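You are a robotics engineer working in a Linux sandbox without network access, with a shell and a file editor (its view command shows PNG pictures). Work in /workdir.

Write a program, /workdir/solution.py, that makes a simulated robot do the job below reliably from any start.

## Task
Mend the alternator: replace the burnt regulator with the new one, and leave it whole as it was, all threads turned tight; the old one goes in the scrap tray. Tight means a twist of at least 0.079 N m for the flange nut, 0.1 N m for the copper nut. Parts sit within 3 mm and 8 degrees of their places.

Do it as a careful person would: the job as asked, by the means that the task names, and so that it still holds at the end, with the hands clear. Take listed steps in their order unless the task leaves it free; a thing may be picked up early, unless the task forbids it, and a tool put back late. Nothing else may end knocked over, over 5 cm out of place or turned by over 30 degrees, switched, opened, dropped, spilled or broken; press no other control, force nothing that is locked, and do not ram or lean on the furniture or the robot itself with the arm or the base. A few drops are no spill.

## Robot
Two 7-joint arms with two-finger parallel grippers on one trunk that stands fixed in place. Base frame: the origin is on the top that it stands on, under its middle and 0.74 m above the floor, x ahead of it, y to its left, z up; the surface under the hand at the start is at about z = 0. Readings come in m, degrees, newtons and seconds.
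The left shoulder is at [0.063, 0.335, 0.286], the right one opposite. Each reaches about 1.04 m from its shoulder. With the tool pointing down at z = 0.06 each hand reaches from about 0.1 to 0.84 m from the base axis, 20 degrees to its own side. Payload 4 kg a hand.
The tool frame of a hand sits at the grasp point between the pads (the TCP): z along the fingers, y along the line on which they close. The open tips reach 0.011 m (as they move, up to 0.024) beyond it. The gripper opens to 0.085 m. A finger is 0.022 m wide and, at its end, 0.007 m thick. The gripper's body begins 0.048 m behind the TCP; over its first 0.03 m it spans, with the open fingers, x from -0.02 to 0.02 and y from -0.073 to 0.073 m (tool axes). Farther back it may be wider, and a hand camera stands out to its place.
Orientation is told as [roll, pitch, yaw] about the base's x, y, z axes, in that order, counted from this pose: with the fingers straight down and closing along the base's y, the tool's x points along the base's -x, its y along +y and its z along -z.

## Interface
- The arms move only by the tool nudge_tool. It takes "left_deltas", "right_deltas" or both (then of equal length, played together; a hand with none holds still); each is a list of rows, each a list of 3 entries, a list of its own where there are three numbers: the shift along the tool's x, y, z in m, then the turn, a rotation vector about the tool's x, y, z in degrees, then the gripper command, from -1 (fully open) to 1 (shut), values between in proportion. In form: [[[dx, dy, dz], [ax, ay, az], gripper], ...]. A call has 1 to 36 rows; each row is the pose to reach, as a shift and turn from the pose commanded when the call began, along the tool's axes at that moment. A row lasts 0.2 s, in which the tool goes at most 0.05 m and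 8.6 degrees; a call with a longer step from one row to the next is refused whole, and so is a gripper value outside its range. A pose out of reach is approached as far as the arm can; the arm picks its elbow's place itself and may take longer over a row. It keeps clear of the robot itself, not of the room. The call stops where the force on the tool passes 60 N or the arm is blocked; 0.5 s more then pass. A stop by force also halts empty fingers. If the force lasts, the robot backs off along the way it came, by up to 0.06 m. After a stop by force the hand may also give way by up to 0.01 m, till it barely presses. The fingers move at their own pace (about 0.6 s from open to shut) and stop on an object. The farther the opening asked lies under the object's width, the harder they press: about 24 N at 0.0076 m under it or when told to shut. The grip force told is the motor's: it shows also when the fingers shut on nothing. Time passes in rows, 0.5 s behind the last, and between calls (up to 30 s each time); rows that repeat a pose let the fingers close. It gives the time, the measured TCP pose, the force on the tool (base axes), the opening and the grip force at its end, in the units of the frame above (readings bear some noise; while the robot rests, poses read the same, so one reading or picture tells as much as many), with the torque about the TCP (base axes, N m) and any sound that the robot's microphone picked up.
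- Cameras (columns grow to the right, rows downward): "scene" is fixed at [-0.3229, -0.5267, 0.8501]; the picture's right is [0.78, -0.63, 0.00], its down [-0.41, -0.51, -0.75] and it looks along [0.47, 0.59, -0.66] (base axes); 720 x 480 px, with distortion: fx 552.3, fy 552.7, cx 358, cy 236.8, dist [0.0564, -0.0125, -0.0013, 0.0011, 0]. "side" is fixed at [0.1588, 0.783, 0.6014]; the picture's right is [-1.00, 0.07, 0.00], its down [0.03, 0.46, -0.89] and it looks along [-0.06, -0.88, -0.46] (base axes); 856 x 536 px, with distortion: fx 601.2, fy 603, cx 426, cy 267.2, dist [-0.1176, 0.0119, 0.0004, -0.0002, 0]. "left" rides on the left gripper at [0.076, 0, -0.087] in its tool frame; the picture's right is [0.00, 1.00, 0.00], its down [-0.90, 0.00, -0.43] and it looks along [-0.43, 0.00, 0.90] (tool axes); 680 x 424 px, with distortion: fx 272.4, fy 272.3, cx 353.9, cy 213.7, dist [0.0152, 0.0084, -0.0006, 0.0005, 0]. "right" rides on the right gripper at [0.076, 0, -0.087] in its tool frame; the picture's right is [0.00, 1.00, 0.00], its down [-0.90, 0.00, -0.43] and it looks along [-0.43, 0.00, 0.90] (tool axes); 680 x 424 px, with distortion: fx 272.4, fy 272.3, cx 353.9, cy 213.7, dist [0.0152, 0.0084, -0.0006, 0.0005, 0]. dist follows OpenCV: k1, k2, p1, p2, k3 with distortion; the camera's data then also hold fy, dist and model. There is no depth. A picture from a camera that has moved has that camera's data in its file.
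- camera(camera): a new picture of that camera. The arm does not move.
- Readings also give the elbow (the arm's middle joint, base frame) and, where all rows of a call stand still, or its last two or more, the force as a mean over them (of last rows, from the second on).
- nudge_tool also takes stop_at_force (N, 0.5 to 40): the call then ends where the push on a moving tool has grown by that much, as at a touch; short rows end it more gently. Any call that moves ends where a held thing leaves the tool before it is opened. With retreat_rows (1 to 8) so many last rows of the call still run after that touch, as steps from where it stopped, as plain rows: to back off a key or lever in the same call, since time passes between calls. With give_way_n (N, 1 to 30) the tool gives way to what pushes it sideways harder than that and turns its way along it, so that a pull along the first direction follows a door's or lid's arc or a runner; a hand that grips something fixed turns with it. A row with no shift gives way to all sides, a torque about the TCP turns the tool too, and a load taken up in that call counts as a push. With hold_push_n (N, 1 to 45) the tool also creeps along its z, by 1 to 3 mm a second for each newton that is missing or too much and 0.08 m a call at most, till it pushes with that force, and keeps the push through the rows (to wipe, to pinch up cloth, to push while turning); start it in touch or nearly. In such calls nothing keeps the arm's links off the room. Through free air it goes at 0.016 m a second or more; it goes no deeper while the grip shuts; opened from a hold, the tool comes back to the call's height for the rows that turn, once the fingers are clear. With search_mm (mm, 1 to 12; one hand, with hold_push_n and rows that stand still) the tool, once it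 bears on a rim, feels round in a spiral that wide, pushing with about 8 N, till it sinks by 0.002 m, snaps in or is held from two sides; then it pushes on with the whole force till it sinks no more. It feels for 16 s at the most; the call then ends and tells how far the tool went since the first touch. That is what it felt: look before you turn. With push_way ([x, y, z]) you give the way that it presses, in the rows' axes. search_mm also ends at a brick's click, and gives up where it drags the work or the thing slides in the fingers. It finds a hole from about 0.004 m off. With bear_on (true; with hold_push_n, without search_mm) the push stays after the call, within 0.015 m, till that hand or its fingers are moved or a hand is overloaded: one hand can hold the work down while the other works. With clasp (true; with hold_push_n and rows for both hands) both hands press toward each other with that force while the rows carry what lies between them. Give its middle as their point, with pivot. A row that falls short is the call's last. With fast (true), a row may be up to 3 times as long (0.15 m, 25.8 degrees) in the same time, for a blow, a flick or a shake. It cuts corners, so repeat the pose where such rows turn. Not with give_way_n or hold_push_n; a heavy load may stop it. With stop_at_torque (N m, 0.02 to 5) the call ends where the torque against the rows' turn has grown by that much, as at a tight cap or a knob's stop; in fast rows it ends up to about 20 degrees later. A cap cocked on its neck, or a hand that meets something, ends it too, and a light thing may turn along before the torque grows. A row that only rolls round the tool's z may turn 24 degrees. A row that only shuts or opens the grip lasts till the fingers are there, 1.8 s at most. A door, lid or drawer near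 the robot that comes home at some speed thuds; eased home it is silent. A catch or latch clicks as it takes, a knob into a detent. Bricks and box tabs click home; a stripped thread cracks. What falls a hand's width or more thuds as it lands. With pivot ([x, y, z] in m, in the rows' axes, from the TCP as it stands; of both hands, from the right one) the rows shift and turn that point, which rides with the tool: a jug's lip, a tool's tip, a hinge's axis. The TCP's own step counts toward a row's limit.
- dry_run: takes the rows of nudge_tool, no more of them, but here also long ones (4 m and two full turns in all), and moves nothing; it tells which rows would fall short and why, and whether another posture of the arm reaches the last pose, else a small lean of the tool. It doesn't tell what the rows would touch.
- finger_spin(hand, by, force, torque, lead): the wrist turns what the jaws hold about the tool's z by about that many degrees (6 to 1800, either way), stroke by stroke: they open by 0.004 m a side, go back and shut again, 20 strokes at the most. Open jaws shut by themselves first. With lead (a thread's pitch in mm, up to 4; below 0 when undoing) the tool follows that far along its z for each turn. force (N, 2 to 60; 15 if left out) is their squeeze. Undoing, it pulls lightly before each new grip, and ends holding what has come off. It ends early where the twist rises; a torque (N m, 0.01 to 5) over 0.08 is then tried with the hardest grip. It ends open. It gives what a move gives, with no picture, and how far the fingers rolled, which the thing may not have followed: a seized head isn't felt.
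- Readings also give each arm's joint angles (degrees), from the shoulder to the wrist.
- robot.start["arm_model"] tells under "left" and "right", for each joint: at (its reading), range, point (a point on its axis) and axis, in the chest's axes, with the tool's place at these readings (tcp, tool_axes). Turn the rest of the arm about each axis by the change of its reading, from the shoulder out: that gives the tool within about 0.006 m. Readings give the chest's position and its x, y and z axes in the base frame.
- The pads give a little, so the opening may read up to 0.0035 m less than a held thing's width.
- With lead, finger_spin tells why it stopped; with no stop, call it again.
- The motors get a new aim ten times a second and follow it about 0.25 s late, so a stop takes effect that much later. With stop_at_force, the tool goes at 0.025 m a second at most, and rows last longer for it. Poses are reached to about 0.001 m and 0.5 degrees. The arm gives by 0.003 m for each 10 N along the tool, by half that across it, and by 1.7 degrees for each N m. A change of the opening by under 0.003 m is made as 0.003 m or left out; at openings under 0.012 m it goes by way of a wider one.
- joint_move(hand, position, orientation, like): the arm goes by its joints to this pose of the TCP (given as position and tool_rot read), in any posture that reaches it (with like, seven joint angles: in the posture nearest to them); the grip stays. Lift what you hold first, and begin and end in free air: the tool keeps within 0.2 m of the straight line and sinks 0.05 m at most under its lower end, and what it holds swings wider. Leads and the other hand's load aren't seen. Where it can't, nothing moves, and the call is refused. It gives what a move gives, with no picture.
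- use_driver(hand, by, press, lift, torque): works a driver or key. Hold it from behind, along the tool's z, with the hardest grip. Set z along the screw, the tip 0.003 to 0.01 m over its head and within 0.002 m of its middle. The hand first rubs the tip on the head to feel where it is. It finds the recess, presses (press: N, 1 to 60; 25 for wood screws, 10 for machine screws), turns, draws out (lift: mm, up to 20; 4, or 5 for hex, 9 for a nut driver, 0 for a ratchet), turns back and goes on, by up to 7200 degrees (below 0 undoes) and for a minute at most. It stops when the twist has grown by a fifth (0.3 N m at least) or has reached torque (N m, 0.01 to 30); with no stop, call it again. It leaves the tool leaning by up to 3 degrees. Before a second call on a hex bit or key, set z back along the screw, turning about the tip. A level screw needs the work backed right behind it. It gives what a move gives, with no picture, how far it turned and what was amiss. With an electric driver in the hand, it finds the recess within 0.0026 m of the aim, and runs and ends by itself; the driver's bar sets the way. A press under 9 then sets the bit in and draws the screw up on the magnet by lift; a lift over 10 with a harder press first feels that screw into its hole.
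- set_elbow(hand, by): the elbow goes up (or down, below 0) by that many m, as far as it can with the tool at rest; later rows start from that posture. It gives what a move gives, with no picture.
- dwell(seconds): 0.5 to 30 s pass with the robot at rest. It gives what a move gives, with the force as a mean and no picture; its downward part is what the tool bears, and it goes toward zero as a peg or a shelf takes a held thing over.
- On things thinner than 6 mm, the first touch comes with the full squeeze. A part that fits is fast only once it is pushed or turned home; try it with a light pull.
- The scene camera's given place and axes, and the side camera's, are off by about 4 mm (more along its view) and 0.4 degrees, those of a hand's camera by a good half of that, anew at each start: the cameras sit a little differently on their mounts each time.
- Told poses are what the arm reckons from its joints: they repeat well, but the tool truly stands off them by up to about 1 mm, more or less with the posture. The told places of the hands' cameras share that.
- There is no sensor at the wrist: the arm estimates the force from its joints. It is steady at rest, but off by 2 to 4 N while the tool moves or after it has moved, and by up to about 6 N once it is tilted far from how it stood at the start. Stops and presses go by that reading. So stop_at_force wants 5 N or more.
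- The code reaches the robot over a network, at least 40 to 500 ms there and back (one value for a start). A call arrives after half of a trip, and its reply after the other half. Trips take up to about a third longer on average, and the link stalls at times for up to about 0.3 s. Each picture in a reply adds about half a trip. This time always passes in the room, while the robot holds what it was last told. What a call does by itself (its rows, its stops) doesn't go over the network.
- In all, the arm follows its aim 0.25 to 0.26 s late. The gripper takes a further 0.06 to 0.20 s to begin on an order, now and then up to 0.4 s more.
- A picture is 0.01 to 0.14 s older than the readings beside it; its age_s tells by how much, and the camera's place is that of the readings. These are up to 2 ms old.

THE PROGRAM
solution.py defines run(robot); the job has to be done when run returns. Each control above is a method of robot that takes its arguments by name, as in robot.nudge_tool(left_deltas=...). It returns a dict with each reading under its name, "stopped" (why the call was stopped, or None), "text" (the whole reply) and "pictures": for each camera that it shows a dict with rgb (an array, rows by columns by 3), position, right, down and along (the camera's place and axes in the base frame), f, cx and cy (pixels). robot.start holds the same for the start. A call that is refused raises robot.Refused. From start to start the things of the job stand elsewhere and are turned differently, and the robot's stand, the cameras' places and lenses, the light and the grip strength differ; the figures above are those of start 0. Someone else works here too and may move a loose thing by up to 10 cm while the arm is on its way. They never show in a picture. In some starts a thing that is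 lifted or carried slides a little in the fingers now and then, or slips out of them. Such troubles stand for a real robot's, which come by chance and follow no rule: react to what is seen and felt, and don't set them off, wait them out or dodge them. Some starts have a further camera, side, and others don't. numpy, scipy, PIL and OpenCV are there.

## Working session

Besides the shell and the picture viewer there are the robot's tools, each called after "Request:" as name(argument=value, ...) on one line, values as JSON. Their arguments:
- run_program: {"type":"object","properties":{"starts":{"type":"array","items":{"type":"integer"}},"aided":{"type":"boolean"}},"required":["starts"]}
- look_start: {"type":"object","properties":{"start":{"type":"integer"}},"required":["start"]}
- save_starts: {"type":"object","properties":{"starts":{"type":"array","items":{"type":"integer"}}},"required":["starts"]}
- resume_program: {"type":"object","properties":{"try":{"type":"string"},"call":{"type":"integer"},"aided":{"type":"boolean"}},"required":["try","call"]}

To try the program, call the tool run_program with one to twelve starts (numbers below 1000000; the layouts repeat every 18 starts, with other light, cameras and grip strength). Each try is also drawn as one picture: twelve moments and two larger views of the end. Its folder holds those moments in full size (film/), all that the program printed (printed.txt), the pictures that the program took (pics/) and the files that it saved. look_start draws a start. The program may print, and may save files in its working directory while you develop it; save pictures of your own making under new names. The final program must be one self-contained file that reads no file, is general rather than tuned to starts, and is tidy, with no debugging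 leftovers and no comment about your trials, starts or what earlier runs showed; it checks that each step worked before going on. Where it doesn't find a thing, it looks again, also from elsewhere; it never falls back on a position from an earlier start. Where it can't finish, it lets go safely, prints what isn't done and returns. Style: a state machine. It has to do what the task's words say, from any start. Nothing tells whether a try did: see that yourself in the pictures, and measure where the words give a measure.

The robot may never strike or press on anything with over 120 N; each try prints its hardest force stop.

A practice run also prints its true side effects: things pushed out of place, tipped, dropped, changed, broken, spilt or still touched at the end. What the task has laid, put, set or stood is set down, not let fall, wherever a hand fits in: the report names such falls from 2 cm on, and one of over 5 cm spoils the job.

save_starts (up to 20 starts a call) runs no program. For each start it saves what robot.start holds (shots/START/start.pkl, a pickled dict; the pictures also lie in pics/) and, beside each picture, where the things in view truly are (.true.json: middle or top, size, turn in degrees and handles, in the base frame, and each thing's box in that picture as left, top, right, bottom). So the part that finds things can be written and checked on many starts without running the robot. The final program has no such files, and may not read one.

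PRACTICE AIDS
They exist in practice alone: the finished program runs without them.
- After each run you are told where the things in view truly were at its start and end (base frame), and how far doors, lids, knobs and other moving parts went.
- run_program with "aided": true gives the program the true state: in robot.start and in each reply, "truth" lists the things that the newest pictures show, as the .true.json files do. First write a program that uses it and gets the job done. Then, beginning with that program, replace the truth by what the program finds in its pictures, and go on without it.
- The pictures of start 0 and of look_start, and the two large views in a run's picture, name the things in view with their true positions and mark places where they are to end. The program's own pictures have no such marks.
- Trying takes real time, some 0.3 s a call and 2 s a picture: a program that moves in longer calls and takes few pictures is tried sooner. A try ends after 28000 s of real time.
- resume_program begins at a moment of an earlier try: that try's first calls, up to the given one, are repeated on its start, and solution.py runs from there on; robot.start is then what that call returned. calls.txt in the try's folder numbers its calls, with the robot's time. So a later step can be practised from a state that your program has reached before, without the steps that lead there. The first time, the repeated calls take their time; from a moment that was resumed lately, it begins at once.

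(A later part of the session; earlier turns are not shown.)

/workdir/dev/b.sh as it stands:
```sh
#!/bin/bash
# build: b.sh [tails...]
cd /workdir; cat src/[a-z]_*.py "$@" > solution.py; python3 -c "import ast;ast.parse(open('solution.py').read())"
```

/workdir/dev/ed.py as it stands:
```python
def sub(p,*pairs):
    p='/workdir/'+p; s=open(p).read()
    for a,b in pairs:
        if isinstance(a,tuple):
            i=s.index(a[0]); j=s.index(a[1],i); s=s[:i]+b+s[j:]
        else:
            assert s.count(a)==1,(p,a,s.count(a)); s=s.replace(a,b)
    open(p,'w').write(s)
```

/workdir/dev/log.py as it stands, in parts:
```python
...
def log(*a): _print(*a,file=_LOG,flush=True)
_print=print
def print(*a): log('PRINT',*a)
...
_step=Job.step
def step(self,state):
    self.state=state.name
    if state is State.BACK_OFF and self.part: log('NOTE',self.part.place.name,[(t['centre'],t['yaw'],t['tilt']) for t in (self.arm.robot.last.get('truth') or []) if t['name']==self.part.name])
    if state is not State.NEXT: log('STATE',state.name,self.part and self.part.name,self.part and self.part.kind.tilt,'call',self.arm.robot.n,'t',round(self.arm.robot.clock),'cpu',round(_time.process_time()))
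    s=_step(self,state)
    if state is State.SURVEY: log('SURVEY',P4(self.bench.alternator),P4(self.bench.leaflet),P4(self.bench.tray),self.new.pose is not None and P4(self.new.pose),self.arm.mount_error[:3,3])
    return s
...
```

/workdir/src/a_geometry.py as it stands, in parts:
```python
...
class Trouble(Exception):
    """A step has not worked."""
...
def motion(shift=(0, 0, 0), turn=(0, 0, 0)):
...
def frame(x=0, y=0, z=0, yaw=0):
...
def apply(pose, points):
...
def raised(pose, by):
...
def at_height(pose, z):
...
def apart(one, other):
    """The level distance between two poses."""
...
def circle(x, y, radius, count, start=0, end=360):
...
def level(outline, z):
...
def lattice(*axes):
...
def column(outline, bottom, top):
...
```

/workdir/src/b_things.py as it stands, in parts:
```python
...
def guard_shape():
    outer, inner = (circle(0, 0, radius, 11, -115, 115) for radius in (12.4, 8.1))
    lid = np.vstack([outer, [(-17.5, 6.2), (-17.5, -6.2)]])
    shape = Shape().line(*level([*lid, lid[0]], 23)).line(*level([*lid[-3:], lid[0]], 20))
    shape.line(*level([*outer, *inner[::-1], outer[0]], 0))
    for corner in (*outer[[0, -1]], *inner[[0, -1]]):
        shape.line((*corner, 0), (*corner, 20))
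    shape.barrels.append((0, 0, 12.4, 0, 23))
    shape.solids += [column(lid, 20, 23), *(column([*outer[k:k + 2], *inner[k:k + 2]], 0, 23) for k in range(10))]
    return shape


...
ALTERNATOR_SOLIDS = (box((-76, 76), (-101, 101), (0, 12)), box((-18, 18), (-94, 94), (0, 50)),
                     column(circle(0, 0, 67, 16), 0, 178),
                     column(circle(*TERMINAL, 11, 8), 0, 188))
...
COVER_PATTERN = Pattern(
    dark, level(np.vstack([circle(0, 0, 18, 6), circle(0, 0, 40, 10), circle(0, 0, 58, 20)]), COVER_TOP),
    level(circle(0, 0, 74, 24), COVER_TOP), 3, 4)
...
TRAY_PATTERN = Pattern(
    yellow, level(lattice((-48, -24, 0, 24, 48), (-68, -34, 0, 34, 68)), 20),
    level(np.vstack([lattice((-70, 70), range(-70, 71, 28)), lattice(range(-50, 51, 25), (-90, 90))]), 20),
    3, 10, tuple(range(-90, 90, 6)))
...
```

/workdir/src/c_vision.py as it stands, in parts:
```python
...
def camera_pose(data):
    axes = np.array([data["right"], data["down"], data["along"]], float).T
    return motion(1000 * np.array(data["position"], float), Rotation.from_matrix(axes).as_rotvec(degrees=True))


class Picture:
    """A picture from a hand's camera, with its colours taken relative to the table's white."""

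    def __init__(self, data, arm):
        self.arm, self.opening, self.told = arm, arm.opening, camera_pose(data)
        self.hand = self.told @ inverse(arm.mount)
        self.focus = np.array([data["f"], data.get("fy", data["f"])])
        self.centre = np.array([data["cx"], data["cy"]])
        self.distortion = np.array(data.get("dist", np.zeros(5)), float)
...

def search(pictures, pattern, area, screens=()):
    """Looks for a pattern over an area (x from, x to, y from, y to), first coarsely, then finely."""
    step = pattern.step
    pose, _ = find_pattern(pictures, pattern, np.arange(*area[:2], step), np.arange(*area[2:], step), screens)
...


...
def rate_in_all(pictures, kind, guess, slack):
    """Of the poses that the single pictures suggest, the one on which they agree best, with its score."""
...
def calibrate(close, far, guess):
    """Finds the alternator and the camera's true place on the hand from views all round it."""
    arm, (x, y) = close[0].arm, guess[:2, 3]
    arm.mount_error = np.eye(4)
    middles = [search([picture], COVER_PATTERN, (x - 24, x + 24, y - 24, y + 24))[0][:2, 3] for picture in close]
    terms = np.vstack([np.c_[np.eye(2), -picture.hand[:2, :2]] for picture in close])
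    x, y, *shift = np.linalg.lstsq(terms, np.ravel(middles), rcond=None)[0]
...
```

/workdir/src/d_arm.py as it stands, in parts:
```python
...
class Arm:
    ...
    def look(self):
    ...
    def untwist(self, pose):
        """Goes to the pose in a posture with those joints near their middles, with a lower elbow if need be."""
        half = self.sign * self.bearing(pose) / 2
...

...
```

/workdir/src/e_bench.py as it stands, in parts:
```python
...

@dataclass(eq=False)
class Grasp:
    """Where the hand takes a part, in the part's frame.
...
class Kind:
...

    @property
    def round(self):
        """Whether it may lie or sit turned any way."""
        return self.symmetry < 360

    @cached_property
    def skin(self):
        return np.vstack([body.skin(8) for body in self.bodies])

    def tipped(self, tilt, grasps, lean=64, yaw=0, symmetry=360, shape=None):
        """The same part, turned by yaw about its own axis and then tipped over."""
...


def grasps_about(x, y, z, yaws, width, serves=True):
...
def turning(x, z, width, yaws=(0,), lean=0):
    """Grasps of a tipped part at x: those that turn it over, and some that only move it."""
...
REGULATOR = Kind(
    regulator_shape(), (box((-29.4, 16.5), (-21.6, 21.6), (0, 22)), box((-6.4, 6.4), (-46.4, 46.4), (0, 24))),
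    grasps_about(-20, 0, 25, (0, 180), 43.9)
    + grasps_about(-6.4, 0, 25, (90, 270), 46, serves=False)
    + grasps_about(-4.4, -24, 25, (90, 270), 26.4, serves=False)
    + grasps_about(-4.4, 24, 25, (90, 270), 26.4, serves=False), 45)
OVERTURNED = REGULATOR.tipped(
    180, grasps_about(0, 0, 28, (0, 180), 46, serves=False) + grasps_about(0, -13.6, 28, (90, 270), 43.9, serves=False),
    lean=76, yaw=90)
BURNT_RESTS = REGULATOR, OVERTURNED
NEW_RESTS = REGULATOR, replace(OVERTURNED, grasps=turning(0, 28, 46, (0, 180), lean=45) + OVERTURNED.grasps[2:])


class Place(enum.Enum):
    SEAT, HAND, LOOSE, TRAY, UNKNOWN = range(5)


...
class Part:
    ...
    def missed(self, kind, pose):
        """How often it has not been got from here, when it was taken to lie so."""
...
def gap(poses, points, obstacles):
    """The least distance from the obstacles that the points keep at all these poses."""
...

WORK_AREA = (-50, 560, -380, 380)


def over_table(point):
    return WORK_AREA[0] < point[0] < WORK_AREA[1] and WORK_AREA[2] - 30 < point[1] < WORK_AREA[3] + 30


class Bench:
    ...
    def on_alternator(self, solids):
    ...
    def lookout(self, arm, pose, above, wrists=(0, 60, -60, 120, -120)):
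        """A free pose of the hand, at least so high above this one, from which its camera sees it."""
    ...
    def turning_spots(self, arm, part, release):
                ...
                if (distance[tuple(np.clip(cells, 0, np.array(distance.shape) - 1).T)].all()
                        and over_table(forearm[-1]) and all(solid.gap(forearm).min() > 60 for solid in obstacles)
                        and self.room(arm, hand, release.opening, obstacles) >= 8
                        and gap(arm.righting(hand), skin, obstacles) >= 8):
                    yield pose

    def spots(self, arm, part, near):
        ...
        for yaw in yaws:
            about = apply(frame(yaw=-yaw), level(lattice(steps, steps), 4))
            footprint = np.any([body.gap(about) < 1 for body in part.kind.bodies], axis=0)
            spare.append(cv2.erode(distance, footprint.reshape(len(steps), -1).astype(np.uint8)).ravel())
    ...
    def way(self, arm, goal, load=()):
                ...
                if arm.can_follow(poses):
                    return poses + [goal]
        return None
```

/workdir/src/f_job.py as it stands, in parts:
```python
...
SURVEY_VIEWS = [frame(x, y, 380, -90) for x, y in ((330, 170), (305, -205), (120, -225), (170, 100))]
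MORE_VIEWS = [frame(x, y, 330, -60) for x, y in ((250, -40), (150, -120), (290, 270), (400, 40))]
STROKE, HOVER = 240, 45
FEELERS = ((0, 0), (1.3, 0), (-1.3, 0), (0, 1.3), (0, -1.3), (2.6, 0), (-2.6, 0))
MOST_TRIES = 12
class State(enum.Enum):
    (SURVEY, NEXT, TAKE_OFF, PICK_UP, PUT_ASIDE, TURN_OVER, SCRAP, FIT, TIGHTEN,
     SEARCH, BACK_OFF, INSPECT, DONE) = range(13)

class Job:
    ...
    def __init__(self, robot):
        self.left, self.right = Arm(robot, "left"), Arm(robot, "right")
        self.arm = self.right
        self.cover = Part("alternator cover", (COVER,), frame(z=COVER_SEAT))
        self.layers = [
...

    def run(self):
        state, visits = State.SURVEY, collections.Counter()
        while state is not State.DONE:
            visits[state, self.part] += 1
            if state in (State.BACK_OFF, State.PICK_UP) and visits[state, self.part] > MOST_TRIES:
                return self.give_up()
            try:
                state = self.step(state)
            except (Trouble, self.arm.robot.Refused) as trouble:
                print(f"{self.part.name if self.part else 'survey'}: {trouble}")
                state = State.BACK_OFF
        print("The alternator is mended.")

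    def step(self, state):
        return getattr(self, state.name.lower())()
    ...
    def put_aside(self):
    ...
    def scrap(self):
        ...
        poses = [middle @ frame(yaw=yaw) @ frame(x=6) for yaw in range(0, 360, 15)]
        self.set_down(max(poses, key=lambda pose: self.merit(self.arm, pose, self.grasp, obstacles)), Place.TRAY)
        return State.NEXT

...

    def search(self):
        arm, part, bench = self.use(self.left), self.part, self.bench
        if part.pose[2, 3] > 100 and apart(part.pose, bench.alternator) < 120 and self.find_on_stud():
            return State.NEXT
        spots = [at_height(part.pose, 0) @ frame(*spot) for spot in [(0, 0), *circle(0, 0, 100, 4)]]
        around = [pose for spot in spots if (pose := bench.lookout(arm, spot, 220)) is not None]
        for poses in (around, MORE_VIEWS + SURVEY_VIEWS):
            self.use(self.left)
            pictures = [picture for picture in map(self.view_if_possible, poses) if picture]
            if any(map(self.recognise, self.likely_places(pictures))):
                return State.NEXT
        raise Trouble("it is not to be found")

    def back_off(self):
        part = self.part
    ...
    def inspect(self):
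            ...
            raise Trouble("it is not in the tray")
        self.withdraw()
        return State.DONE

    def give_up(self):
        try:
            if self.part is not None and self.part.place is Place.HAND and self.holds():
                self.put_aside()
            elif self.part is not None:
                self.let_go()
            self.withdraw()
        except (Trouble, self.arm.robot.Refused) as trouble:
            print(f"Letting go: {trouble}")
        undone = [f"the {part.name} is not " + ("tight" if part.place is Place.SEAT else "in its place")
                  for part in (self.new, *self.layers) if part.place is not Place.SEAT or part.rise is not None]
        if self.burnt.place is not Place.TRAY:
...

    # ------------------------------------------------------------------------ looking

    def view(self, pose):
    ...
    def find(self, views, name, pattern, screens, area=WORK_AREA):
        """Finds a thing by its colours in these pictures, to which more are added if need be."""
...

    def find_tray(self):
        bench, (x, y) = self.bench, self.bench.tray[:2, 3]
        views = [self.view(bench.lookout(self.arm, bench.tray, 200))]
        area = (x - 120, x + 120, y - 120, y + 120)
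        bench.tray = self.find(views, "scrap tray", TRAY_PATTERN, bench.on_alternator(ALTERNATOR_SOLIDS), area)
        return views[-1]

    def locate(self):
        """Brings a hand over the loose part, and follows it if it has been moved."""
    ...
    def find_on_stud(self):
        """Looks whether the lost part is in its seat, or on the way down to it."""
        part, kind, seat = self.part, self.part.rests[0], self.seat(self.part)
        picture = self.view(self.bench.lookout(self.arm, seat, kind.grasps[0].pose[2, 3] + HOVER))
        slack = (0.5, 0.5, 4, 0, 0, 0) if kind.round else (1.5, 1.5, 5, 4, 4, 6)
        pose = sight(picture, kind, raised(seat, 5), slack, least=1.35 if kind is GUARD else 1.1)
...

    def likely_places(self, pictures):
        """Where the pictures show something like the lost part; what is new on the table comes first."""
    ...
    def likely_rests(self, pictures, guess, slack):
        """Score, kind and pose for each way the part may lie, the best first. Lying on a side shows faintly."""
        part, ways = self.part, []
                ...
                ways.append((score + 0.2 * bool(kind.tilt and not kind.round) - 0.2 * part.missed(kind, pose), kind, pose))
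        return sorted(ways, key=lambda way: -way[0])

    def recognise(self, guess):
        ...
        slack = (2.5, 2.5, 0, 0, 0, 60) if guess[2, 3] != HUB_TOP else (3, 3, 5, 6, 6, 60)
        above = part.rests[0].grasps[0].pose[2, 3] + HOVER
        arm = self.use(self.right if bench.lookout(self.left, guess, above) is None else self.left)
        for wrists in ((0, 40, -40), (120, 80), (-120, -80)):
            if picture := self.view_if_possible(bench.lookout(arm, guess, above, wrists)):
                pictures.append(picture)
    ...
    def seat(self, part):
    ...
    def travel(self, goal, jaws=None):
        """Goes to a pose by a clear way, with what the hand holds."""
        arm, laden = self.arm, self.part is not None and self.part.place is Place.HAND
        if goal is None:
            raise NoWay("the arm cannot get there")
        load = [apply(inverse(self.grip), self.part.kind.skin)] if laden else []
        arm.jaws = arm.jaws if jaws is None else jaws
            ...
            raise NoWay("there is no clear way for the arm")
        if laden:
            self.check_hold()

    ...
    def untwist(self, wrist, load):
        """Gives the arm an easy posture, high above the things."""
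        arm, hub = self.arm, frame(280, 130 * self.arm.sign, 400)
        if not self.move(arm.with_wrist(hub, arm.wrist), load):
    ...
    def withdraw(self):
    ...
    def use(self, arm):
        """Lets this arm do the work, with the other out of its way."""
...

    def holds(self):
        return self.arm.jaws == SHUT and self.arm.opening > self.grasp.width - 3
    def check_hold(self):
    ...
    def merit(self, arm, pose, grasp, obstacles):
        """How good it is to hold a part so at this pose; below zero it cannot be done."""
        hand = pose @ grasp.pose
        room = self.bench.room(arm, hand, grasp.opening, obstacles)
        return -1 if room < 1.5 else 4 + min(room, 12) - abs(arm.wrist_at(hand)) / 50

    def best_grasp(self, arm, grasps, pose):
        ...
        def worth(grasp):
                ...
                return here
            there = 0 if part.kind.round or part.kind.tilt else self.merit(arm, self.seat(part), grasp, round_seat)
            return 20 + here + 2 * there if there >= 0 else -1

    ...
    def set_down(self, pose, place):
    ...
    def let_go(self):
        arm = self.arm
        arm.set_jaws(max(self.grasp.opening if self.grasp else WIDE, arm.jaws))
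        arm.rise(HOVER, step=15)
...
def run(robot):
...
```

```bash
cd /workdir && python3 - <<'E'
import sys; sys.path.insert(0,'dev')
from ed import sub
sub('src/b_things.py',
('''    shape.solids += [column(lid, 20, 23), *(column([*outer[k:k + 2], *inner[k:k + 2]], 0, 23) for k in range(10))]
''','''    shape.solids.append(column(lid, 20, 23))
    shape.solids.extend(column([*outer[k:k + 2], *inner[k:k + 2]], 0, 23) for k in range(10))
'''))
sub('src/c_vision.py',
(('    axes = np.array([data["right"]','class Picture'),'''    pose = motion(1000 * np.array(data["position"], float))
    pose[:3, :3] = Rotation.from_matrix(np.transpose([data["right"], data["down"], data["along"]])).as_matrix()
    return pose


'''.replace('''    pose[:3, :3] = Rotation.from_matrix(np.transpose([data["right"], data["down"], data["along"]])).as_matrix()
    return pose
''','''    return pose
''').replace('''    pose = motion(1000 * np.array(data["position"], float))
    return pose
''','''    turn = Rotation.from_matrix(np.transpose([data["right"], data["down"], data["along"]]))
    return motion(1000 * np.array(data["position"], float), turn.as_rotvec(degrees=True))
''')),
('''    middles = [search([picture], COVER_PATTERN, (x - 24, x + 24, y - 24, y + 24))[0][:2, 3] for picture in close]
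''','''    middles = [search([picture], COVER_PATTERN, about(guess, 24))[0][:2, 3] for picture in close]
'''),
('    arm, (x, y) = close[0].arm, guess[:2, 3]\n','    arm = close[0].arm\n'),
('''def search(pictures, pattern, area, screens=()):''','''def about(pose, reach):
    x, y = pose[:2, 3]
    return x - reach, x + reach, y - reach, y + reach


def search(pictures, pattern, area, screens=()):'''))
sub('src/d_arm.py',
('"""Goes to the pose in a posture with those joints near their middles, with a lower elbow if need be."""','"""Goes to the pose with those joints near their middles, by way of a lower elbow if need be."""'))
sub('src/e_bench.py',
(('OVERTURNED = REGULATOR.tipped(','class Place'),'''OVERTURNED = REGULATOR.tipped(
    180, grasps_about(0, -13.6, 28, (90, 270), 43.9, serves=False), lean=76, yaw=90)
BURNT_RESTS = REGULATOR, OVERTURNED.also_taken(grasps_about(0, 0, 28, (0, 180), 46, serves=False))
NEW_RESTS = REGULATOR, OVERTURNED.also_taken(turning(0, 28, 46, (0, 180), lean=45))


'''),
('''    def tipped(self, tilt''','''    def also_taken(self, grasps):
        return replace(self, grasps=grasps + self.grasps)

    def tipped(self, tilt'''),
('''                        and over_table(forearm[-1]) and all(solid.gap(forearm).min() > 60 for solid in obstacles)
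''','''                        and over_table(forearm[-1])
                        and all(solid.gap(forearm).min() > 60 for solid in obstacles)
'''),
('''            about = apply(frame(yaw=-yaw), level(lattice(steps, steps), 4))
            footprint = np.any([body.gap(about) < 1''','''            patch = apply(frame(yaw=-yaw), level(lattice(steps, steps), 4))
            footprint = np.any([body.gap(patch) < 1'''))
sub('src/f_job.py',
('''STROKE, HOVER = 240, 45
''','''SWEEP = [frame(x, y) for x, y in lattice(range(30, 551, 130), range(-330, 451, 130))]
STROKE, HOVER = 240, 45
'''),
('SEARCH, BACK_OFF, INSPECT, DONE) = range(13)','SEARCH, BACK_OFF, INSPECT, GIVE_UP, DONE) = range(14)'),
(('    def run(self):','    def step(self'),'''    def run(self):
        state, visits = State.SURVEY, collections.Counter()
        while state is not State.DONE:
            visits[state, self.part] += 1
            if state in (State.BACK_OFF, State.PICK_UP) and visits[state, self.part] > MOST_TRIES:
                state = State.GIVE_UP
            try:
                state = self.step(state)
            except self.troubles as trouble:
                print(f"{self.part.name if self.part else 'survey'}: {trouble}")
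                state = State.BACK_OFF

'''),
('''        self.arm = self.right
        self.cover''','''        self.arm, self.troubles = self.right, (Trouble, robot.Refused)
        self.cover'''),
('''        self.set_down(max(poses, key=lambda pose: self.merit(self.arm, pose, self.grasp, obstacles)), Place.TRAY)
''','''        best = max(poses, key=lambda pose: self.merit(self.arm, pose, self.grasp, obstacles))
        self.set_down(best, Place.TRAY)
'''),
(('    def search(self):','    def back_off(self):'),'''    def search(self):
        part = self.part
        if part.pose[2, 3] > 100 and apart(part.pose, self.bench.alternator) < 120 and self.find_on_stud():
            return State.NEXT
        for poses in self.search_rounds():
            self.use(self.left)
            pictures = [picture for picture in map(self.view_if_possible, poses) if picture]
            if any(map(self.recognise, self.likely_places(pictures))):
                return State.NEXT
        print(f"{part.name}: it is not to be found")
        return State.GIVE_UP

'''),
('''        self.withdraw()
        return State.DONE
''','''        self.withdraw()
        print("The alternator is mended.")
        return State.DONE
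'''),
(('        except (Trouble, self.arm.robot.Refused) as trouble:\n            print(f"Letting','    # ------------------------------------------------------------------------ looking'),'''        except self.troubles as trouble:
            print(f"letting go: {trouble}")
        if self.burnt.place is not Place.TRAY:
            print("Not done: the burnt regulator is not in the scrap tray.")
        for part in (self.new, *reversed(self.layers)):
            if part.place is not Place.SEAT:
                print(f"Not done: the {part.name} is not in its place.")
            elif part.rise is not None:
                print(f"Not done: the {part.name} is not tight.")
        return State.DONE

'''),
(('    def find_tray(self):','    def locate(self):'),'''    def find_tray(self):
        bench, screens = self.bench, self.bench.on_alternator(ALTERNATOR_SOLIDS)
        views = [self.view(bench.lookout(self.arm, bench.tray, 200))]
        bench.tray = self.find(views, "scrap tray", TRAY_PATTERN, screens, about(bench.tray, 120))
        return views[-1]

'''),
('''        picture = self.view(self.bench.lookout(self.arm, seat, kind.grasps[0].pose[2, 3] + HOVER))
''','''        picture = self.view(self.bench.lookout(self.use(self.left), seat, part.look_height))
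'''),
('''        above = part.rests[0].grasps[0].pose[2, 3] + HOVER
        arm = self.use(self.right if bench.lookout(self.left, guess, above) is None else self.left)
''','''        arm = self.use(self.right if bench.lookout(self.left, guess, part.look_height) is None else self.left)
'''),
('bench.lookout(arm, guess, above, wrists)','bench.lookout(arm, guess, part.look_height, wrists)'),
('''    def likely_places(self, pictures):''','''    def search_rounds(self):
        """Poses from which to look for the lost part: about where it was, from high up, then all over."""
        last = at_height(self.part.pose, 0)
        near = [last @ frame(*spot) for spot in [(0, 0), *circle(0, 0, 100, 4)]]
        yield [self.bench.lookout(self.left, spot, 220) for spot in near]
        yield MORE_VIEWS + SURVEY_VIEWS
        spots = sorted(SWEEP, key=lambda spot: apart(spot, last))
        for first in range(0, len(spots), 4):
            yield [self.bench.lookout(self.left, spot, 150, (60, -60, 0)) for spot in spots[first:first + 4]]

    def likely_places(self, pictures):'''),
(('        """Score, kind and pose for each way','        return sorted(ways'),'''        """Score, kind and pose for each way the part may lie, the best first. A side shows faintly."""
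        part, ways = self.part, []
        for kind in part.rests:
            score, pose = rate_in_all(pictures, kind, guess, slack)
            on_side, misses = bool(kind.tilt) and not kind.round, part.missed(kind, pose)
            if misses < 2:
                ways.append((score + 0.2 * (on_side - misses), kind, pose))
'''),
('frame(280, 130 * self.arm.sign, 400)','frame(270, -30 * self.arm.sign, 400)'),
('''            there = 0 if part.kind.round or part.kind.tilt else self.merit(arm, self.seat(part), grasp, round_seat)
''','''            if part.kind.round or part.kind.tilt:
                return 20 + here
            there = self.merit(arm, self.seat(part), grasp, round_seat)
'''),
('''        hand = pose @ grasp.pose
        self.travel(raised(hand, 30), grasp.opening)
''','''        if grasp is None:
            raise Trouble("the hand cannot get at it")
        hand = pose @ grasp.pose
        self.travel(raised(hand, 30), grasp.opening)
'''),
('STROKE, HOVER = 240, 45\n','STROKE = 240\n'))
sub('src/e_bench.py',
('''    @property
    def on_top(self):''','''    @property
    def look_height(self):
        """The hand's height above it for a close look."""
        return self.rests[0].grasps[0].pose[2, 3] + HOVER

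    @property
    def on_top(self):'''),
('WORK_AREA = (-50, 560, -380, 380)\n\n\n',''),
('''@dataclass(eq=False)
class Grasp:''','''WORK_AREA = (-50, 560, -380, 380)
HOVER = 45


@dataclass(eq=False)
class Grasp:'''))
E
dev/b.sh; awk 'length>110{print FILENAME":"FNR": "$0}' src/*.py; sed -n 1,12p src/c_vision.py; python3 dev/room3.py | head -3
```

```text
# ---------------------------------------------------------------------------- vision

def camera_pose(data):
    turn = Rotation.from_matrix(np.transpose([data["right"], data["down"], data["along"]]))
    return motion(1000 * np.array(data["position"], float), turn.as_rotvec(degrees=True))


class Picture:
    """A picture from a hand's camera, with its colours taken relative to the table's white."""

start10 [([352.0, -272.0], -11, 0.1), ([320.0, 464.0], 63, 0.1), ([320.0, 464.0], 63, 0.1)]
start15 [([336.0, -272.0], 50, 0.1), ([288.0, -272.0], -66, 0.1), ([432.0, -48.0], 90, 0.1)]
start81 ['there is no room to turn it over', ([480.0, -208.0], 52, 0.2), ([480.0, -208.0], 52, 0.2)]
```

```bash
cd /workdir && python3 - <<'E'
import sys; sys.path.insert(0,'dev')
from ed import sub
sub('src/f_job.py',
('        self.arm, self.troubles = self.right, (Trouble, robot.Refused)\n','        self.arm = self.right\n'),
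('''            except self.troubles as trouble:
                print(f"{self.part.name''','''            except Exception as trouble:
                print(f"{self.part.name'''),
(('    def give_up(self):','        if self.burnt.place is not Place.TRAY:\n            print'),'''    def give_up(self):
        for _ in range(3):
            try:
                if self.laden and self.holds():
                    self.put_aside()
                self.let_go()
                self.withdraw()
                break
            except Exception as trouble:
                print(f"letting go: {trouble}")
'''),
('''        arm, laden = self.arm, self.part is not None and self.part.place is Place.HAND
''','''        arm = self.arm
'''),
('self.part.kind.skin)] if laden else []','self.part.kind.skin)] if self.laden else []'),
('''        if laden:
            self.check_hold()''','''        if self.laden:
            self.check_hold()'''),
('''    def holds(self):''','''    @property
    def laden(self):
        return self.part is not None and self.part.place is Place.HAND

    def holds(self):'''))
sub('dev/log.py',('    s=_step(self,state)\n','''    try: s=_step(self,state)
    except Trouble: raise
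    except Exception: log(_tb.format_exc()); _print('ERROR',_tb.format_exc()[-200:]); raise
'''))
E
dev/b.sh dev/log.py
```

```text
(no output)
```

Request:
run_program(starts=[103,104,105,106,107,108,110,117,119,120,121,122], aided=true)

```text
start 103: the program ran to its end; ended at 1160 s after 425 calls; force stops 0; side effects: none; picture: runs/030_start103/film.png
truly, at the start (base frame, m): new regulator middle [0.11, -0.121, 0.012], turned -138.0 degrees; slip ring guard middle [0.198, 0.07, 0.146], turned -90.0 degrees; alternator cover middle [0.2, 0.07, 0.153], turned -90.0 degrees; insulating bush middle [0.235, 0.1, 0.167], turned -90.0 degrees; flange nut middle [0.174, 0.11, 0.165], turned -90.0 degrees; flange nut middle [0.174, 0.03, 0.165], turned -90.0 degrees; copper nut middle [0.235, 0.1, 0.177], turned -90.0 degrees; burnt regulator middle [0.167, 0.07, 0.146], turned -90.0 degrees; scrap top [0.289, -0.16, 0.004], turned -92.0 degrees; alternator leaflet middle [0.491, 0.019, 0.133], turned -86.0 degrees; bearing cap middle [0.435, -0.26, 0.01], turned -92.0 degrees; scrap tray middle [0.289, -0.16, 0.015], turned -92.0 degrees
truly, at the end (base frame, m): new regulator middle [0.167, 0.07, 0.146], turned -90.0 degrees; slip ring guard middle [0.197, 0.07, 0.146], turned -89.0 degrees; alternator cover middle [0.2, 0.069, 0.153], turned -90.0 degrees; insulating bush middle [0.235, 0.101, 0.167], turned -83.0 degrees; flange nut middle [0.174, 0.11, 0.165], turned 59.0 degrees; flange nut middle [0.174, 0.03, 0.165], turned 169.0 degrees; copper nut middle [0.235, 0.1, 0.177], turned 121.0 degrees; burnt regulator middle [0.29, -0.155, 0.016], turned -178.0 degrees; scrap top [0.289, -0.16, 0.004], turned -92.0 degrees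; clear lid middle [0.24, -0.495, 0.032], turned -90.0 degrees; grey relay middle [0.105, -0.5, 0.026], turned -90.0 degrees; black relay middle [0.105, -0.56, 0.026], turned -90.0 degrees; fuse board leaflet middle [0.474, -0.75, 0.133], turned -90.0 degrees
end INSPECT burnt regulator 1160

start 104: the program ran to its end; ended at 1128 s after 402 calls; force stops 0; side effects: none; picture: runs/030_start104/film.png
truly, at the start (base frame, m): new regulator middle [0.101, -0.202, 0.012], turned -121.0 degrees; alternator cover middle [0.15, 0.12, 0.153], turned -90.0 degrees; insulating bush middle [0.185, 0.15, 0.167], turned -90.0 degrees; flange nut middle [0.124, 0.16, 0.165], turned -90.0 degrees; flange nut middle [0.124, 0.08, 0.165], turned -90.0 degrees; copper nut middle [0.185, 0.15, 0.177], turned -90.0 degrees; burnt regulator middle [0.117, 0.12, 0.146], turned -90.0 degrees; scrap top [0.189, -0.06, 0.004], turned -4.0 degrees; alternator leaflet middle [0.46, 0.119, 0.133], turned -85.0 degrees
truly, at the end (base frame, m): new regulator middle [0.117, 0.12, 0.146], turned -90.0 degrees; slip ring guard middle [0.147, 0.12, 0.146], turned -90.0 degrees; alternator cover middle [0.149, 0.12, 0.153], turned -90.0 degrees; insulating bush middle [0.184, 0.15, 0.167], turned -85.0 degrees; flange nut middle [0.124, 0.16, 0.165], turned 170.0 degrees; flange nut middle [0.124, 0.08, 0.165], turned 161.0 degrees; copper nut middle [0.185, 0.15, 0.177], turned 116.0 degrees; burnt regulator middle [0.187, -0.056, 0.016], turned -154.0 degrees; scrap top [0.189, -0.06, 0.004], turned -4.0 degrees; fuse board leaflet middle [0.424, -0.7, 0.133], turned -90.0 degrees; clear lid middle [0.19, -0.445, 0.032], turned -90.0 degrees
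end INSPECT burnt regulator 1127

start 105: the program ran to its end; ended at 1026 s after 390 calls; force stops 0; side effects: none; picture: runs/030_start105/film.png
truly, at the start (base frame, m): new regulator middle [0.084, -0.097, 0.012], turned -74.0 degrees; alternator cover middle [0.2, 0.12, 0.153], turned -90.0 degrees; insulating bush middle [0.235, 0.15, 0.167], turned -90.0 degrees; flange nut middle [0.174, 0.16, 0.165], turned -90.0 degrees; flange nut middle [0.174, 0.08, 0.165], turned -90.0 degrees; copper nut middle [0.235, 0.15, 0.177], turned -90.0 degrees; burnt regulator middle [0.167, 0.12, 0.146], turned -90.0 degrees; scrap top [0.234, -0.102, 0.004], turned -125.0 degrees; alternator leaflet middle [0.453, 0.245, 0.133], turned -88.0 degrees; bearing cap middle [0.435, -0.21, 0.01], turned -92.0 degrees
truly, at the end (base frame, m): new regulator middle [0.168, 0.12, 0.146], turned -90.0 degrees; alternator cover middle [0.201, 0.12, 0.153], turned -90.0 degrees; insulating bush middle [0.236, 0.15, 0.167], turned -91.0 degrees; flange nut middle [0.174, 0.16, 0.165], turned 118.0 degrees; flange nut middle [0.174, 0.08, 0.165], turned 167.0 degrees; copper nut middle [0.235, 0.15, 0.177], turned 120.0 degrees; burnt regulator middle [0.231, -0.102, 0.016], turned -156.0 degrees; scrap top [0.234, -0.102, 0.004], turned -125.0 degrees; clear lid middle [0.24, -0.445, 0.032], turned -90.0 degrees; fuse board leaflet middle [0.474, -0.7, 0.133], turned -90.0 degrees; black relay middle [0.105, -0.51, 0.026], turned -90.0 degrees; grey relay middle [0.105, -0.45, 0.026], turned -90.0 degrees
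end INSPECT burnt regulator 1026

start 106: the program ran to its end; ended at 1007 s after 380 calls; force stops 0; side effects: none; picture: runs/030_start106/film.png
truly, at the start (base frame, m): new regulator middle [0.252, 0.059, 0.012], turned 74.0 degrees; slip ring guard middle [0.148, 0.07, 0.146], turned -90.0 degrees; alternator cover middle [0.15, 0.07, 0.153], turned -90.0 degrees; insulating bush middle [0.185, 0.1, 0.167], turned -90.0 degrees; flange nut middle [0.124, 0.11, 0.165], turned -90.0 degrees; flange nut middle [0.124, 0.03, 0.165], turned -90.0 degrees; copper nut middle [0.185, 0.1, 0.177], turned -90.0 degrees; burnt regulator middle [0.117, 0.07, 0.146], turned -90.0 degrees; scrap top [0.206, -0.132, 0.004], turned -105.0 degrees; alternator leaflet middle [0.439, 0.004, 0.133], turned -88.0 degrees; scrap tray middle [0.206, -0.132, 0.015], turned -105.0 degrees; bearing cap middle [0.385, -0.26, 0.01], turned -92.0 degrees
truly, at the end (base frame, m): new regulator middle [0.117, 0.07, 0.146], turned -90.0 degrees; slip ring guard middle [0.147, 0.069, 0.146], turned -92.0 degrees; alternator cover middle [0.151, 0.07, 0.153], turned -90.0 degrees; insulating bush middle [0.185, 0.1, 0.167], turned -90.0 degrees; flange nut middle [0.124, 0.11, 0.165], turned 163.0 degrees; flange nut middle [0.124, 0.03, 0.165], turned 156.0 degrees; copper nut middle [0.185, 0.1, 0.177], turned 167.0 degrees; burnt regulator middle [0.204, -0.132, 0.016], turned -134.0 degrees; scrap top [0.206, -0.132, 0.004], turned -105.0 degrees; clear lid middle [0.19, -0.495, 0.032], turned -90.0 degrees; fuse board leaflet middle [0.424, -0.75, 0.133], turned -90.0 degrees
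end INSPECT burnt regulator 1007

start 107: the program ran to its end; ended at 1490 s after 543 calls; force stops 0; side effects: none; picture: runs/030_start107/film.png
truly, at the start (base frame, m): slip ring guard middle [0.198, 0.02, 0.146], turned -90.0 degrees; alternator cover middle [0.2, 0.02, 0.153], turned -90.0 degrees; insulating bush middle [0.235, 0.05, 0.167], turned -90.0 degrees; flange nut middle [0.174, 0.06, 0.165], turned -90.0 degrees; flange nut middle [0.174, -0.02, 0.165], turned -90.0 degrees; copper nut middle [0.235, 0.05, 0.177], turned -90.0 degrees; burnt regulator middle [0.167, 0.02, 0.146], turned -90.0 degrees; scrap top [0.196, -0.183, 0.004], turned -173.0 degrees; alternator leaflet middle [0.45, -0.021, 0.133], turned -74.0 degrees; scrap tray middle [0.196, -0.183, 0.015], turned -173.0 degrees; bearing cap middle [0.435, -0.31, 0.01], turned -92.0 degrees
truly, at the end (base frame, m): new regulator middle [0.168, 0.02, 0.146], turned -90.0 degrees; alternator cover middle [0.2, 0.019, 0.153], turned -90.0 degrees; insulating bush middle [0.235, 0.049, 0.167], turned -70.0 degrees; flange nut middle [0.174, 0.06, 0.165], turned 172.0 degrees; flange nut middle [0.174, -0.02, 0.165], turned -135.0 degrees; copper nut middle [0.235, 0.05, 0.177], turned 113.0 degrees; burnt regulator middle [0.193, -0.177, 0.016], turned -159.0 degrees; scrap top [0.196, -0.183, 0.004], turned -173.0 degrees; clear lid middle [0.24, -0.545, 0.032], turned -90.0 degrees; camshaft middle [0.268, 0.695, 0.041], turned 0.0 degrees; grey relay middle [0.105, -0.55, 0.026], turned -90.0 degrees; black relay middle [0.105, -0.61, 0.026], turned -90.0 degrees; camshaft rest middle [0.323, 0.695, 0.02], turned 0.0 degrees
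end INSPECT burnt regulator 1490

start 108: the program ran to its end; ended at 2436 s after 774 calls; force stops 0; side effects: none; picture: runs/030_start108/film.png
truly, at the start (base frame, m): new regulator middle [0.009, -0.135, 0.012], turned 38.0 degrees; alternator cover middle [0.15, 0.07, 0.153], turned -90.0 degrees; insulating bush middle [0.185, 0.1, 0.167], turned -90.0 degrees; flange nut middle [0.124, 0.11, 0.165], turned -90.0 degrees; flange nut middle [0.124, 0.03, 0.165], turned -90.0 degrees; copper nut middle [0.185, 0.1, 0.177], turned -90.0 degrees; burnt regulator middle [0.117, 0.07, 0.146], turned -90.0 degrees; scrap top [0.154, -0.166, 0.004], turned -100.0 degrees; alternator leaflet middle [0.423, 0.046, 0.133], turned -106.0 degrees; bearing cap middle [0.385, -0.26, 0.01], turned -92.0 degrees
truly, at the end (base frame, m): new regulator middle [0.009, -0.135, 0.012], turned 38.0 degrees; slip ring guard middle [0.272, -0.242, 0.012], turned -165.0 degrees; alternator cover middle [0.32, 0.34, 0.024], turned -18.0 degrees; insulating bush middle [0.288, 0.204, 0.006], turned -73.0 degrees; flange nut middle [0.281, 0.099, 0.004], turned 90.0 degrees; flange nut middle [0.268, -0.188, 0.004], turned 15.0 degrees; copper nut middle [0.337, 0.201, 0.005], turned 71.0 degrees; burnt regulator middle [0.108, 0.057, 0.143], turned -30.0 degrees; scrap top [0.154, -0.166, 0.004], turned -100.0 degrees; clear lid middle [0.19, -0.495, 0.032], turned -90.0 degrees; fuse board leaflet middle [0.424, -0.75, 0.133], turned -90.0 degrees; camshaft middle [0.218, 0.745, 0.041], turned 0.0 degrees
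end GIVE_UP burnt regulator 2436

start 110: the program ran to its end; ended at 1260 s after 400 calls; force stops 0; side effects: none; picture: runs/030_start110/film.png
truly, at the start (base frame, m): new regulator middle [0.062, 0.169, 0.012], turned -63.0 degrees; alternator cover middle [0.2, 0.12, 0.153], turned -90.0 degrees; insulating bush middle [0.235, 0.15, 0.167], turned -90.0 degrees; flange nut middle [0.174, 0.16, 0.165], turned -90.0 degrees; flange nut middle [0.174, 0.08, 0.165], turned -90.0 degrees; copper nut middle [0.235, 0.15, 0.177], turned -90.0 degrees; burnt regulator middle [0.167, 0.12, 0.146], turned -90.0 degrees; scrap top [0.136, -0.122, 0.004], turned -73.0 degrees; alternator leaflet middle [0.438, 0.128, 0.133], turned -98.0 degrees; bearing cap middle [0.435, -0.21, 0.01], turned -92.0 degrees; scrap tray middle [0.136, -0.122, 0.015], turned -73.0 degrees
truly, at the end (base frame, m): new regulator middle [0.167, 0.12, 0.146], turned -90.0 degrees; alternator cover middle [0.2, 0.12, 0.153], turned -90.0 degrees; insulating bush middle [0.235, 0.15, 0.167], turned -91.0 degrees; flange nut middle [0.174, 0.16, 0.165], turned 91.0 degrees; flange nut middle [0.174, 0.08, 0.165], turned 140.0 degrees; copper nut middle [0.235, 0.15, 0.177], turned 115.0 degrees; burnt regulator middle [0.133, -0.112, 0.016], turned -162.0 degrees; scrap top [0.136, -0.122, 0.004], turned -73.0 degrees; clear lid middle [0.24, -0.445, 0.032], turned -90.0 degrees; fuse board leaflet middle [0.474, -0.7, 0.133], turned -90.0 degrees; black relay middle [0.105, -0.51, 0.026], turned -90.0 degrees; grey relay middle [0.105, -0.45, 0.026], turned -90.0 degrees
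end INSPECT burnt regulator 1260

start 117: the program ran to its end; ended at 6918 s after 1858 calls; force stops 0; side effects: none; picture: runs/030_start117/film.png
truly, at the start (base frame, m): new regulator middle [0.002, -0.124, 0.012], turned -96.0 degrees; alternator cover middle [0.15, 0.07, 0.153], turned -90.0 degrees; insulating bush middle [0.185, 0.1, 0.167], turned -90.0 degrees; flange nut middle [0.124, 0.11, 0.165], turned -90.0 degrees; flange nut middle [0.124, 0.03, 0.165], turned -90.0 degrees; copper nut middle [0.185, 0.1, 0.177], turned -90.0 degrees; burnt regulator middle [0.117, 0.07, 0.146], turned -90.0 degrees; scrap top [0.142, -0.148, 0.004], turned -73.0 degrees; alternator leaflet middle [0.383, 0.103, 0.133], turned -101.0 degrees; bearing cap middle [0.385, -0.26, 0.01], turned -92.0 degrees
truly, at the end (base frame, m): new regulator middle [0.117, 0.07, 0.146], turned -90.0 degrees; slip ring guard middle [0.173, -0.125, 0.018], turned 122.0 degrees; alternator cover middle [0.26, -0.304, 0.024], turned -90.0 degrees; insulating bush middle [0.329, -0.18, 0.006], turned -88.0 degrees; flange nut middle [0.276, -0.204, 0.004], turned 75.0 degrees; flange nut middle [0.384, -0.184, 0.004], turned 15.0 degrees; copper nut middle [0.276, -0.156, 0.005], turned 45.0 degrees; burnt regulator middle [0.143, -0.148, 0.016], turned 132.0 degrees; scrap top [0.142, -0.148, 0.004], turned -73.0 degrees; clear lid middle [0.19, -0.495, 0.032], turned -90.0 degrees; fuse board leaflet middle [0.424, -0.75, 0.133], turned -90.0 degrees
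end GIVE_UP slip ring guard 6918

start 119: the program ran to its end; ended at 1011 s after 376 calls; force stops 0; side effects: none; picture: runs/030_start119/film.png
truly, at the start (base frame, m): new regulator middle [0.056, -0.185, 0.012], turned 74.0 degrees; alternator cover middle [0.2, 0.12, 0.153], turned -90.0 degrees; insulating bush middle [0.235, 0.15, 0.167], turned -90.0 degrees; flange nut middle [0.174, 0.16, 0.165], turned -90.0 degrees; flange nut middle [0.174, 0.08, 0.165], turned -90.0 degrees; copper nut middle [0.235, 0.15, 0.177], turned -90.0 degrees; burnt regulator middle [0.167, 0.12, 0.146], turned -90.0 degrees; scrap top [0.186, -0.11, 0.004], turned -90.0 degrees; alternator leaflet middle [0.459, 0.135, 0.133], turned -82.0 degrees
truly, at the end (base frame, m): new regulator middle [0.167, 0.12, 0.146], turned -90.0 degrees; alternator cover middle [0.201, 0.12, 0.153], turned -90.0 degrees; insulating bush middle [0.235, 0.15, 0.167], turned -91.0 degrees; flange nut middle [0.174, 0.16, 0.165], turned 121.0 degrees; flange nut middle [0.174, 0.08, 0.165], turned 170.0 degrees; copper nut middle [0.235, 0.15, 0.177], turned 123.0 degrees; burnt regulator middle [0.188, -0.103, 0.016], turned -177.0 degrees; scrap top [0.186, -0.11, 0.004], turned -90.0 degrees; clear lid middle [0.24, -0.445, 0.032], turned -90.0 degrees; fuse board leaflet middle [0.474, -0.7, 0.133], turned -90.0 degrees; black relay middle [0.105, -0.51, 0.026], turned -90.0 degrees; grey relay middle [0.105, -0.45, 0.026], turned -90.0 degrees
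end INSPECT burnt regulator 1011

start 120: the program ran to its end; ended at 4959 s after 2729 calls; force stops 0; side effects: none; picture: runs/030_start120/film.png
truly, at the start (base frame, m): new regulator middle [0.044, -0.183, 0.012], turned 3.0 degrees; slip ring guard middle [0.198, 0.02, 0.146], turned -90.0 degrees; alternator cover middle [0.2, 0.02, 0.153], turned -90.0 degrees; insulating bush middle [0.235, 0.05, 0.167], turned -90.0 degrees; flange nut middle [0.174, 0.06, 0.165], turned -90.0 degrees; flange nut middle [0.174, -0.02, 0.165], turned -90.0 degrees; copper nut middle [0.235, 0.05, 0.177], turned -90.0 degrees; burnt regulator middle [0.167, 0.02, 0.146], turned -90.0 degrees; scrap top [0.193, -0.18, 0.004], turned -93.0 degrees; alternator leaflet middle [0.418, -0.02, 0.133], turned -92.0 degrees; bearing cap middle [0.435, -0.31, 0.01], turned -92.0 degrees; scrap tray middle [0.193, -0.18, 0.015], turned -93.0 degrees
truly, at the end (base frame, m): new regulator middle [0.168, 0.021, 0.146], turned -90.0 degrees; slip ring guard middle [0.199, 0.02, 0.146], turned -91.0 degrees; alternator cover middle [0.2, 0.02, 0.153], turned -90.0 degrees; insulating bush middle [0.063, -0.097, 0.006], turned -74.0 degrees; flange nut middle [0.104, -0.02, 0.004], turned 82.0 degrees; flange nut middle [0.174, -0.02, 0.165], turned 83.0 degrees; copper nut middle [0.271, 0.176, 0.005], turned 30.0 degrees; burnt regulator middle [0.193, -0.174, 0.016], turned 178.0 degrees; scrap top [0.193, -0.18, 0.004], turned -93.0 degrees; clear lid middle [0.24, -0.545, 0.032], turned -90.0 degrees; camshaft middle [0.268, 0.695, 0.041], turned 0.0 degrees; grey relay middle [0.105, -0.55, 0.026], turned -90.0 degrees; black relay middle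 [0.105, -0.61, 0.026], turned -90.0 degrees; camshaft rest middle [0.323, 0.695, 0.02], turned 0.0 degrees
end GIVE_UP flange nut 4959

start 121: the program ran to its end; ended at 1065 s after 396 calls; force stops 0; side effects: none; picture: runs/030_start121/film.png
truly, at the start (base frame, m): new regulator middle [0.11, -0.121, 0.012], turned -138.0 degrees; slip ring guard middle [0.198, 0.07, 0.146], turned -90.0 degrees; alternator cover middle [0.2, 0.07, 0.153], turned -90.0 degrees; insulating bush middle [0.235, 0.1, 0.167], turned -90.0 degrees; flange nut middle [0.174, 0.11, 0.165], turned -90.0 degrees; flange nut middle [0.174, 0.03, 0.165], turned -90.0 degrees; copper nut middle [0.235, 0.1, 0.177], turned -90.0 degrees; burnt regulator middle [0.167, 0.07, 0.146], turned -90.0 degrees; scrap top [0.289, -0.16, 0.004], turned -92.0 degrees; alternator leaflet middle [0.491, 0.019, 0.133], turned -86.0 degrees; bearing cap middle [0.435, -0.26, 0.01], turned -92.0 degrees; scrap tray middle [0.289, -0.16, 0.015], turned -92.0 degrees
truly, at the end (base frame, m): new regulator middle [0.168, 0.07, 0.146], turned -90.0 degrees; slip ring guard middle [0.199, 0.069, 0.146], turned -90.0 degrees; alternator cover middle [0.201, 0.069, 0.153], turned -90.0 degrees; insulating bush middle [0.235, 0.099, 0.167], turned -81.0 degrees; flange nut middle [0.174, 0.11, 0.165], turned 166.0 degrees; flange nut middle [0.174, 0.03, 0.165], turned 157.0 degrees; copper nut middle [0.235, 0.1, 0.177], turned 107.0 degrees; burnt regulator middle [0.288, -0.16, 0.016], turned -178.0 degrees; scrap top [0.289, -0.16, 0.004], turned -92.0 degrees; clear lid middle [0.24, -0.495, 0.032], turned -90.0 degrees; grey relay middle [0.105, -0.5, 0.026],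 turned -90.0 degrees; black relay middle [0.105, -0.56, 0.026], turned -90.0 degrees; fuse board leaflet middle [0.474, -0.75, 0.133], turned -90.0 degrees
end INSPECT burnt regulator 1065

start 122: the program ran to its end; ended at 1577 s after 722 calls; force stops 0; side effects: none; picture: runs/030_start122/film.png
truly, at the start (base frame, m): new regulator middle [0.101, -0.201, 0.012], turned -121.0 degrees; alternator cover middle [0.15, 0.12, 0.153], turned -90.0 degrees; insulating bush middle [0.185, 0.15, 0.167], turned -90.0 degrees; flange nut middle [0.124, 0.16, 0.165], turned -90.0 degrees; flange nut middle [0.124, 0.08, 0.165], turned -90.0 degrees; copper nut middle [0.185, 0.15, 0.177], turned -90.0 degrees; burnt regulator middle [0.117, 0.12, 0.146], turned -90.0 degrees; scrap top [0.189, -0.06, 0.004], turned -4.0 degrees; alternator leaflet middle [0.46, 0.119, 0.133], turned -85.0 degrees; bearing cap middle [0.385, -0.21, 0.01], turned -92.0 degrees
truly, at the end (base frame, m): new regulator middle [0.117, 0.12, 0.146], turned -90.0 degrees; slip ring guard middle [0.147, 0.121, 0.146], turned -96.0 degrees; alternator cover middle [0.15, 0.12, 0.153], turned -90.0 degrees; insulating bush middle [0.185, 0.15, 0.167], turned -86.0 degrees; flange nut middle [0.124, 0.16, 0.165], turned -133.0 degrees; flange nut middle [0.124, 0.08, 0.165], turned 158.0 degrees; copper nut middle [0.185, 0.15, 0.177], turned 172.0 degrees; burnt regulator middle [0.186, -0.057, 0.016], turned -169.0 degrees; scrap top [0.189, -0.06, 0.004], turned -4.0 degrees; fuse board leaflet middle [0.424, -0.7, 0.133], turned -90.0 degrees; clear lid middle [0.19, -0.445, 0.032], turned -90.0 degrees
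end INSPECT burnt regulator 1577
```

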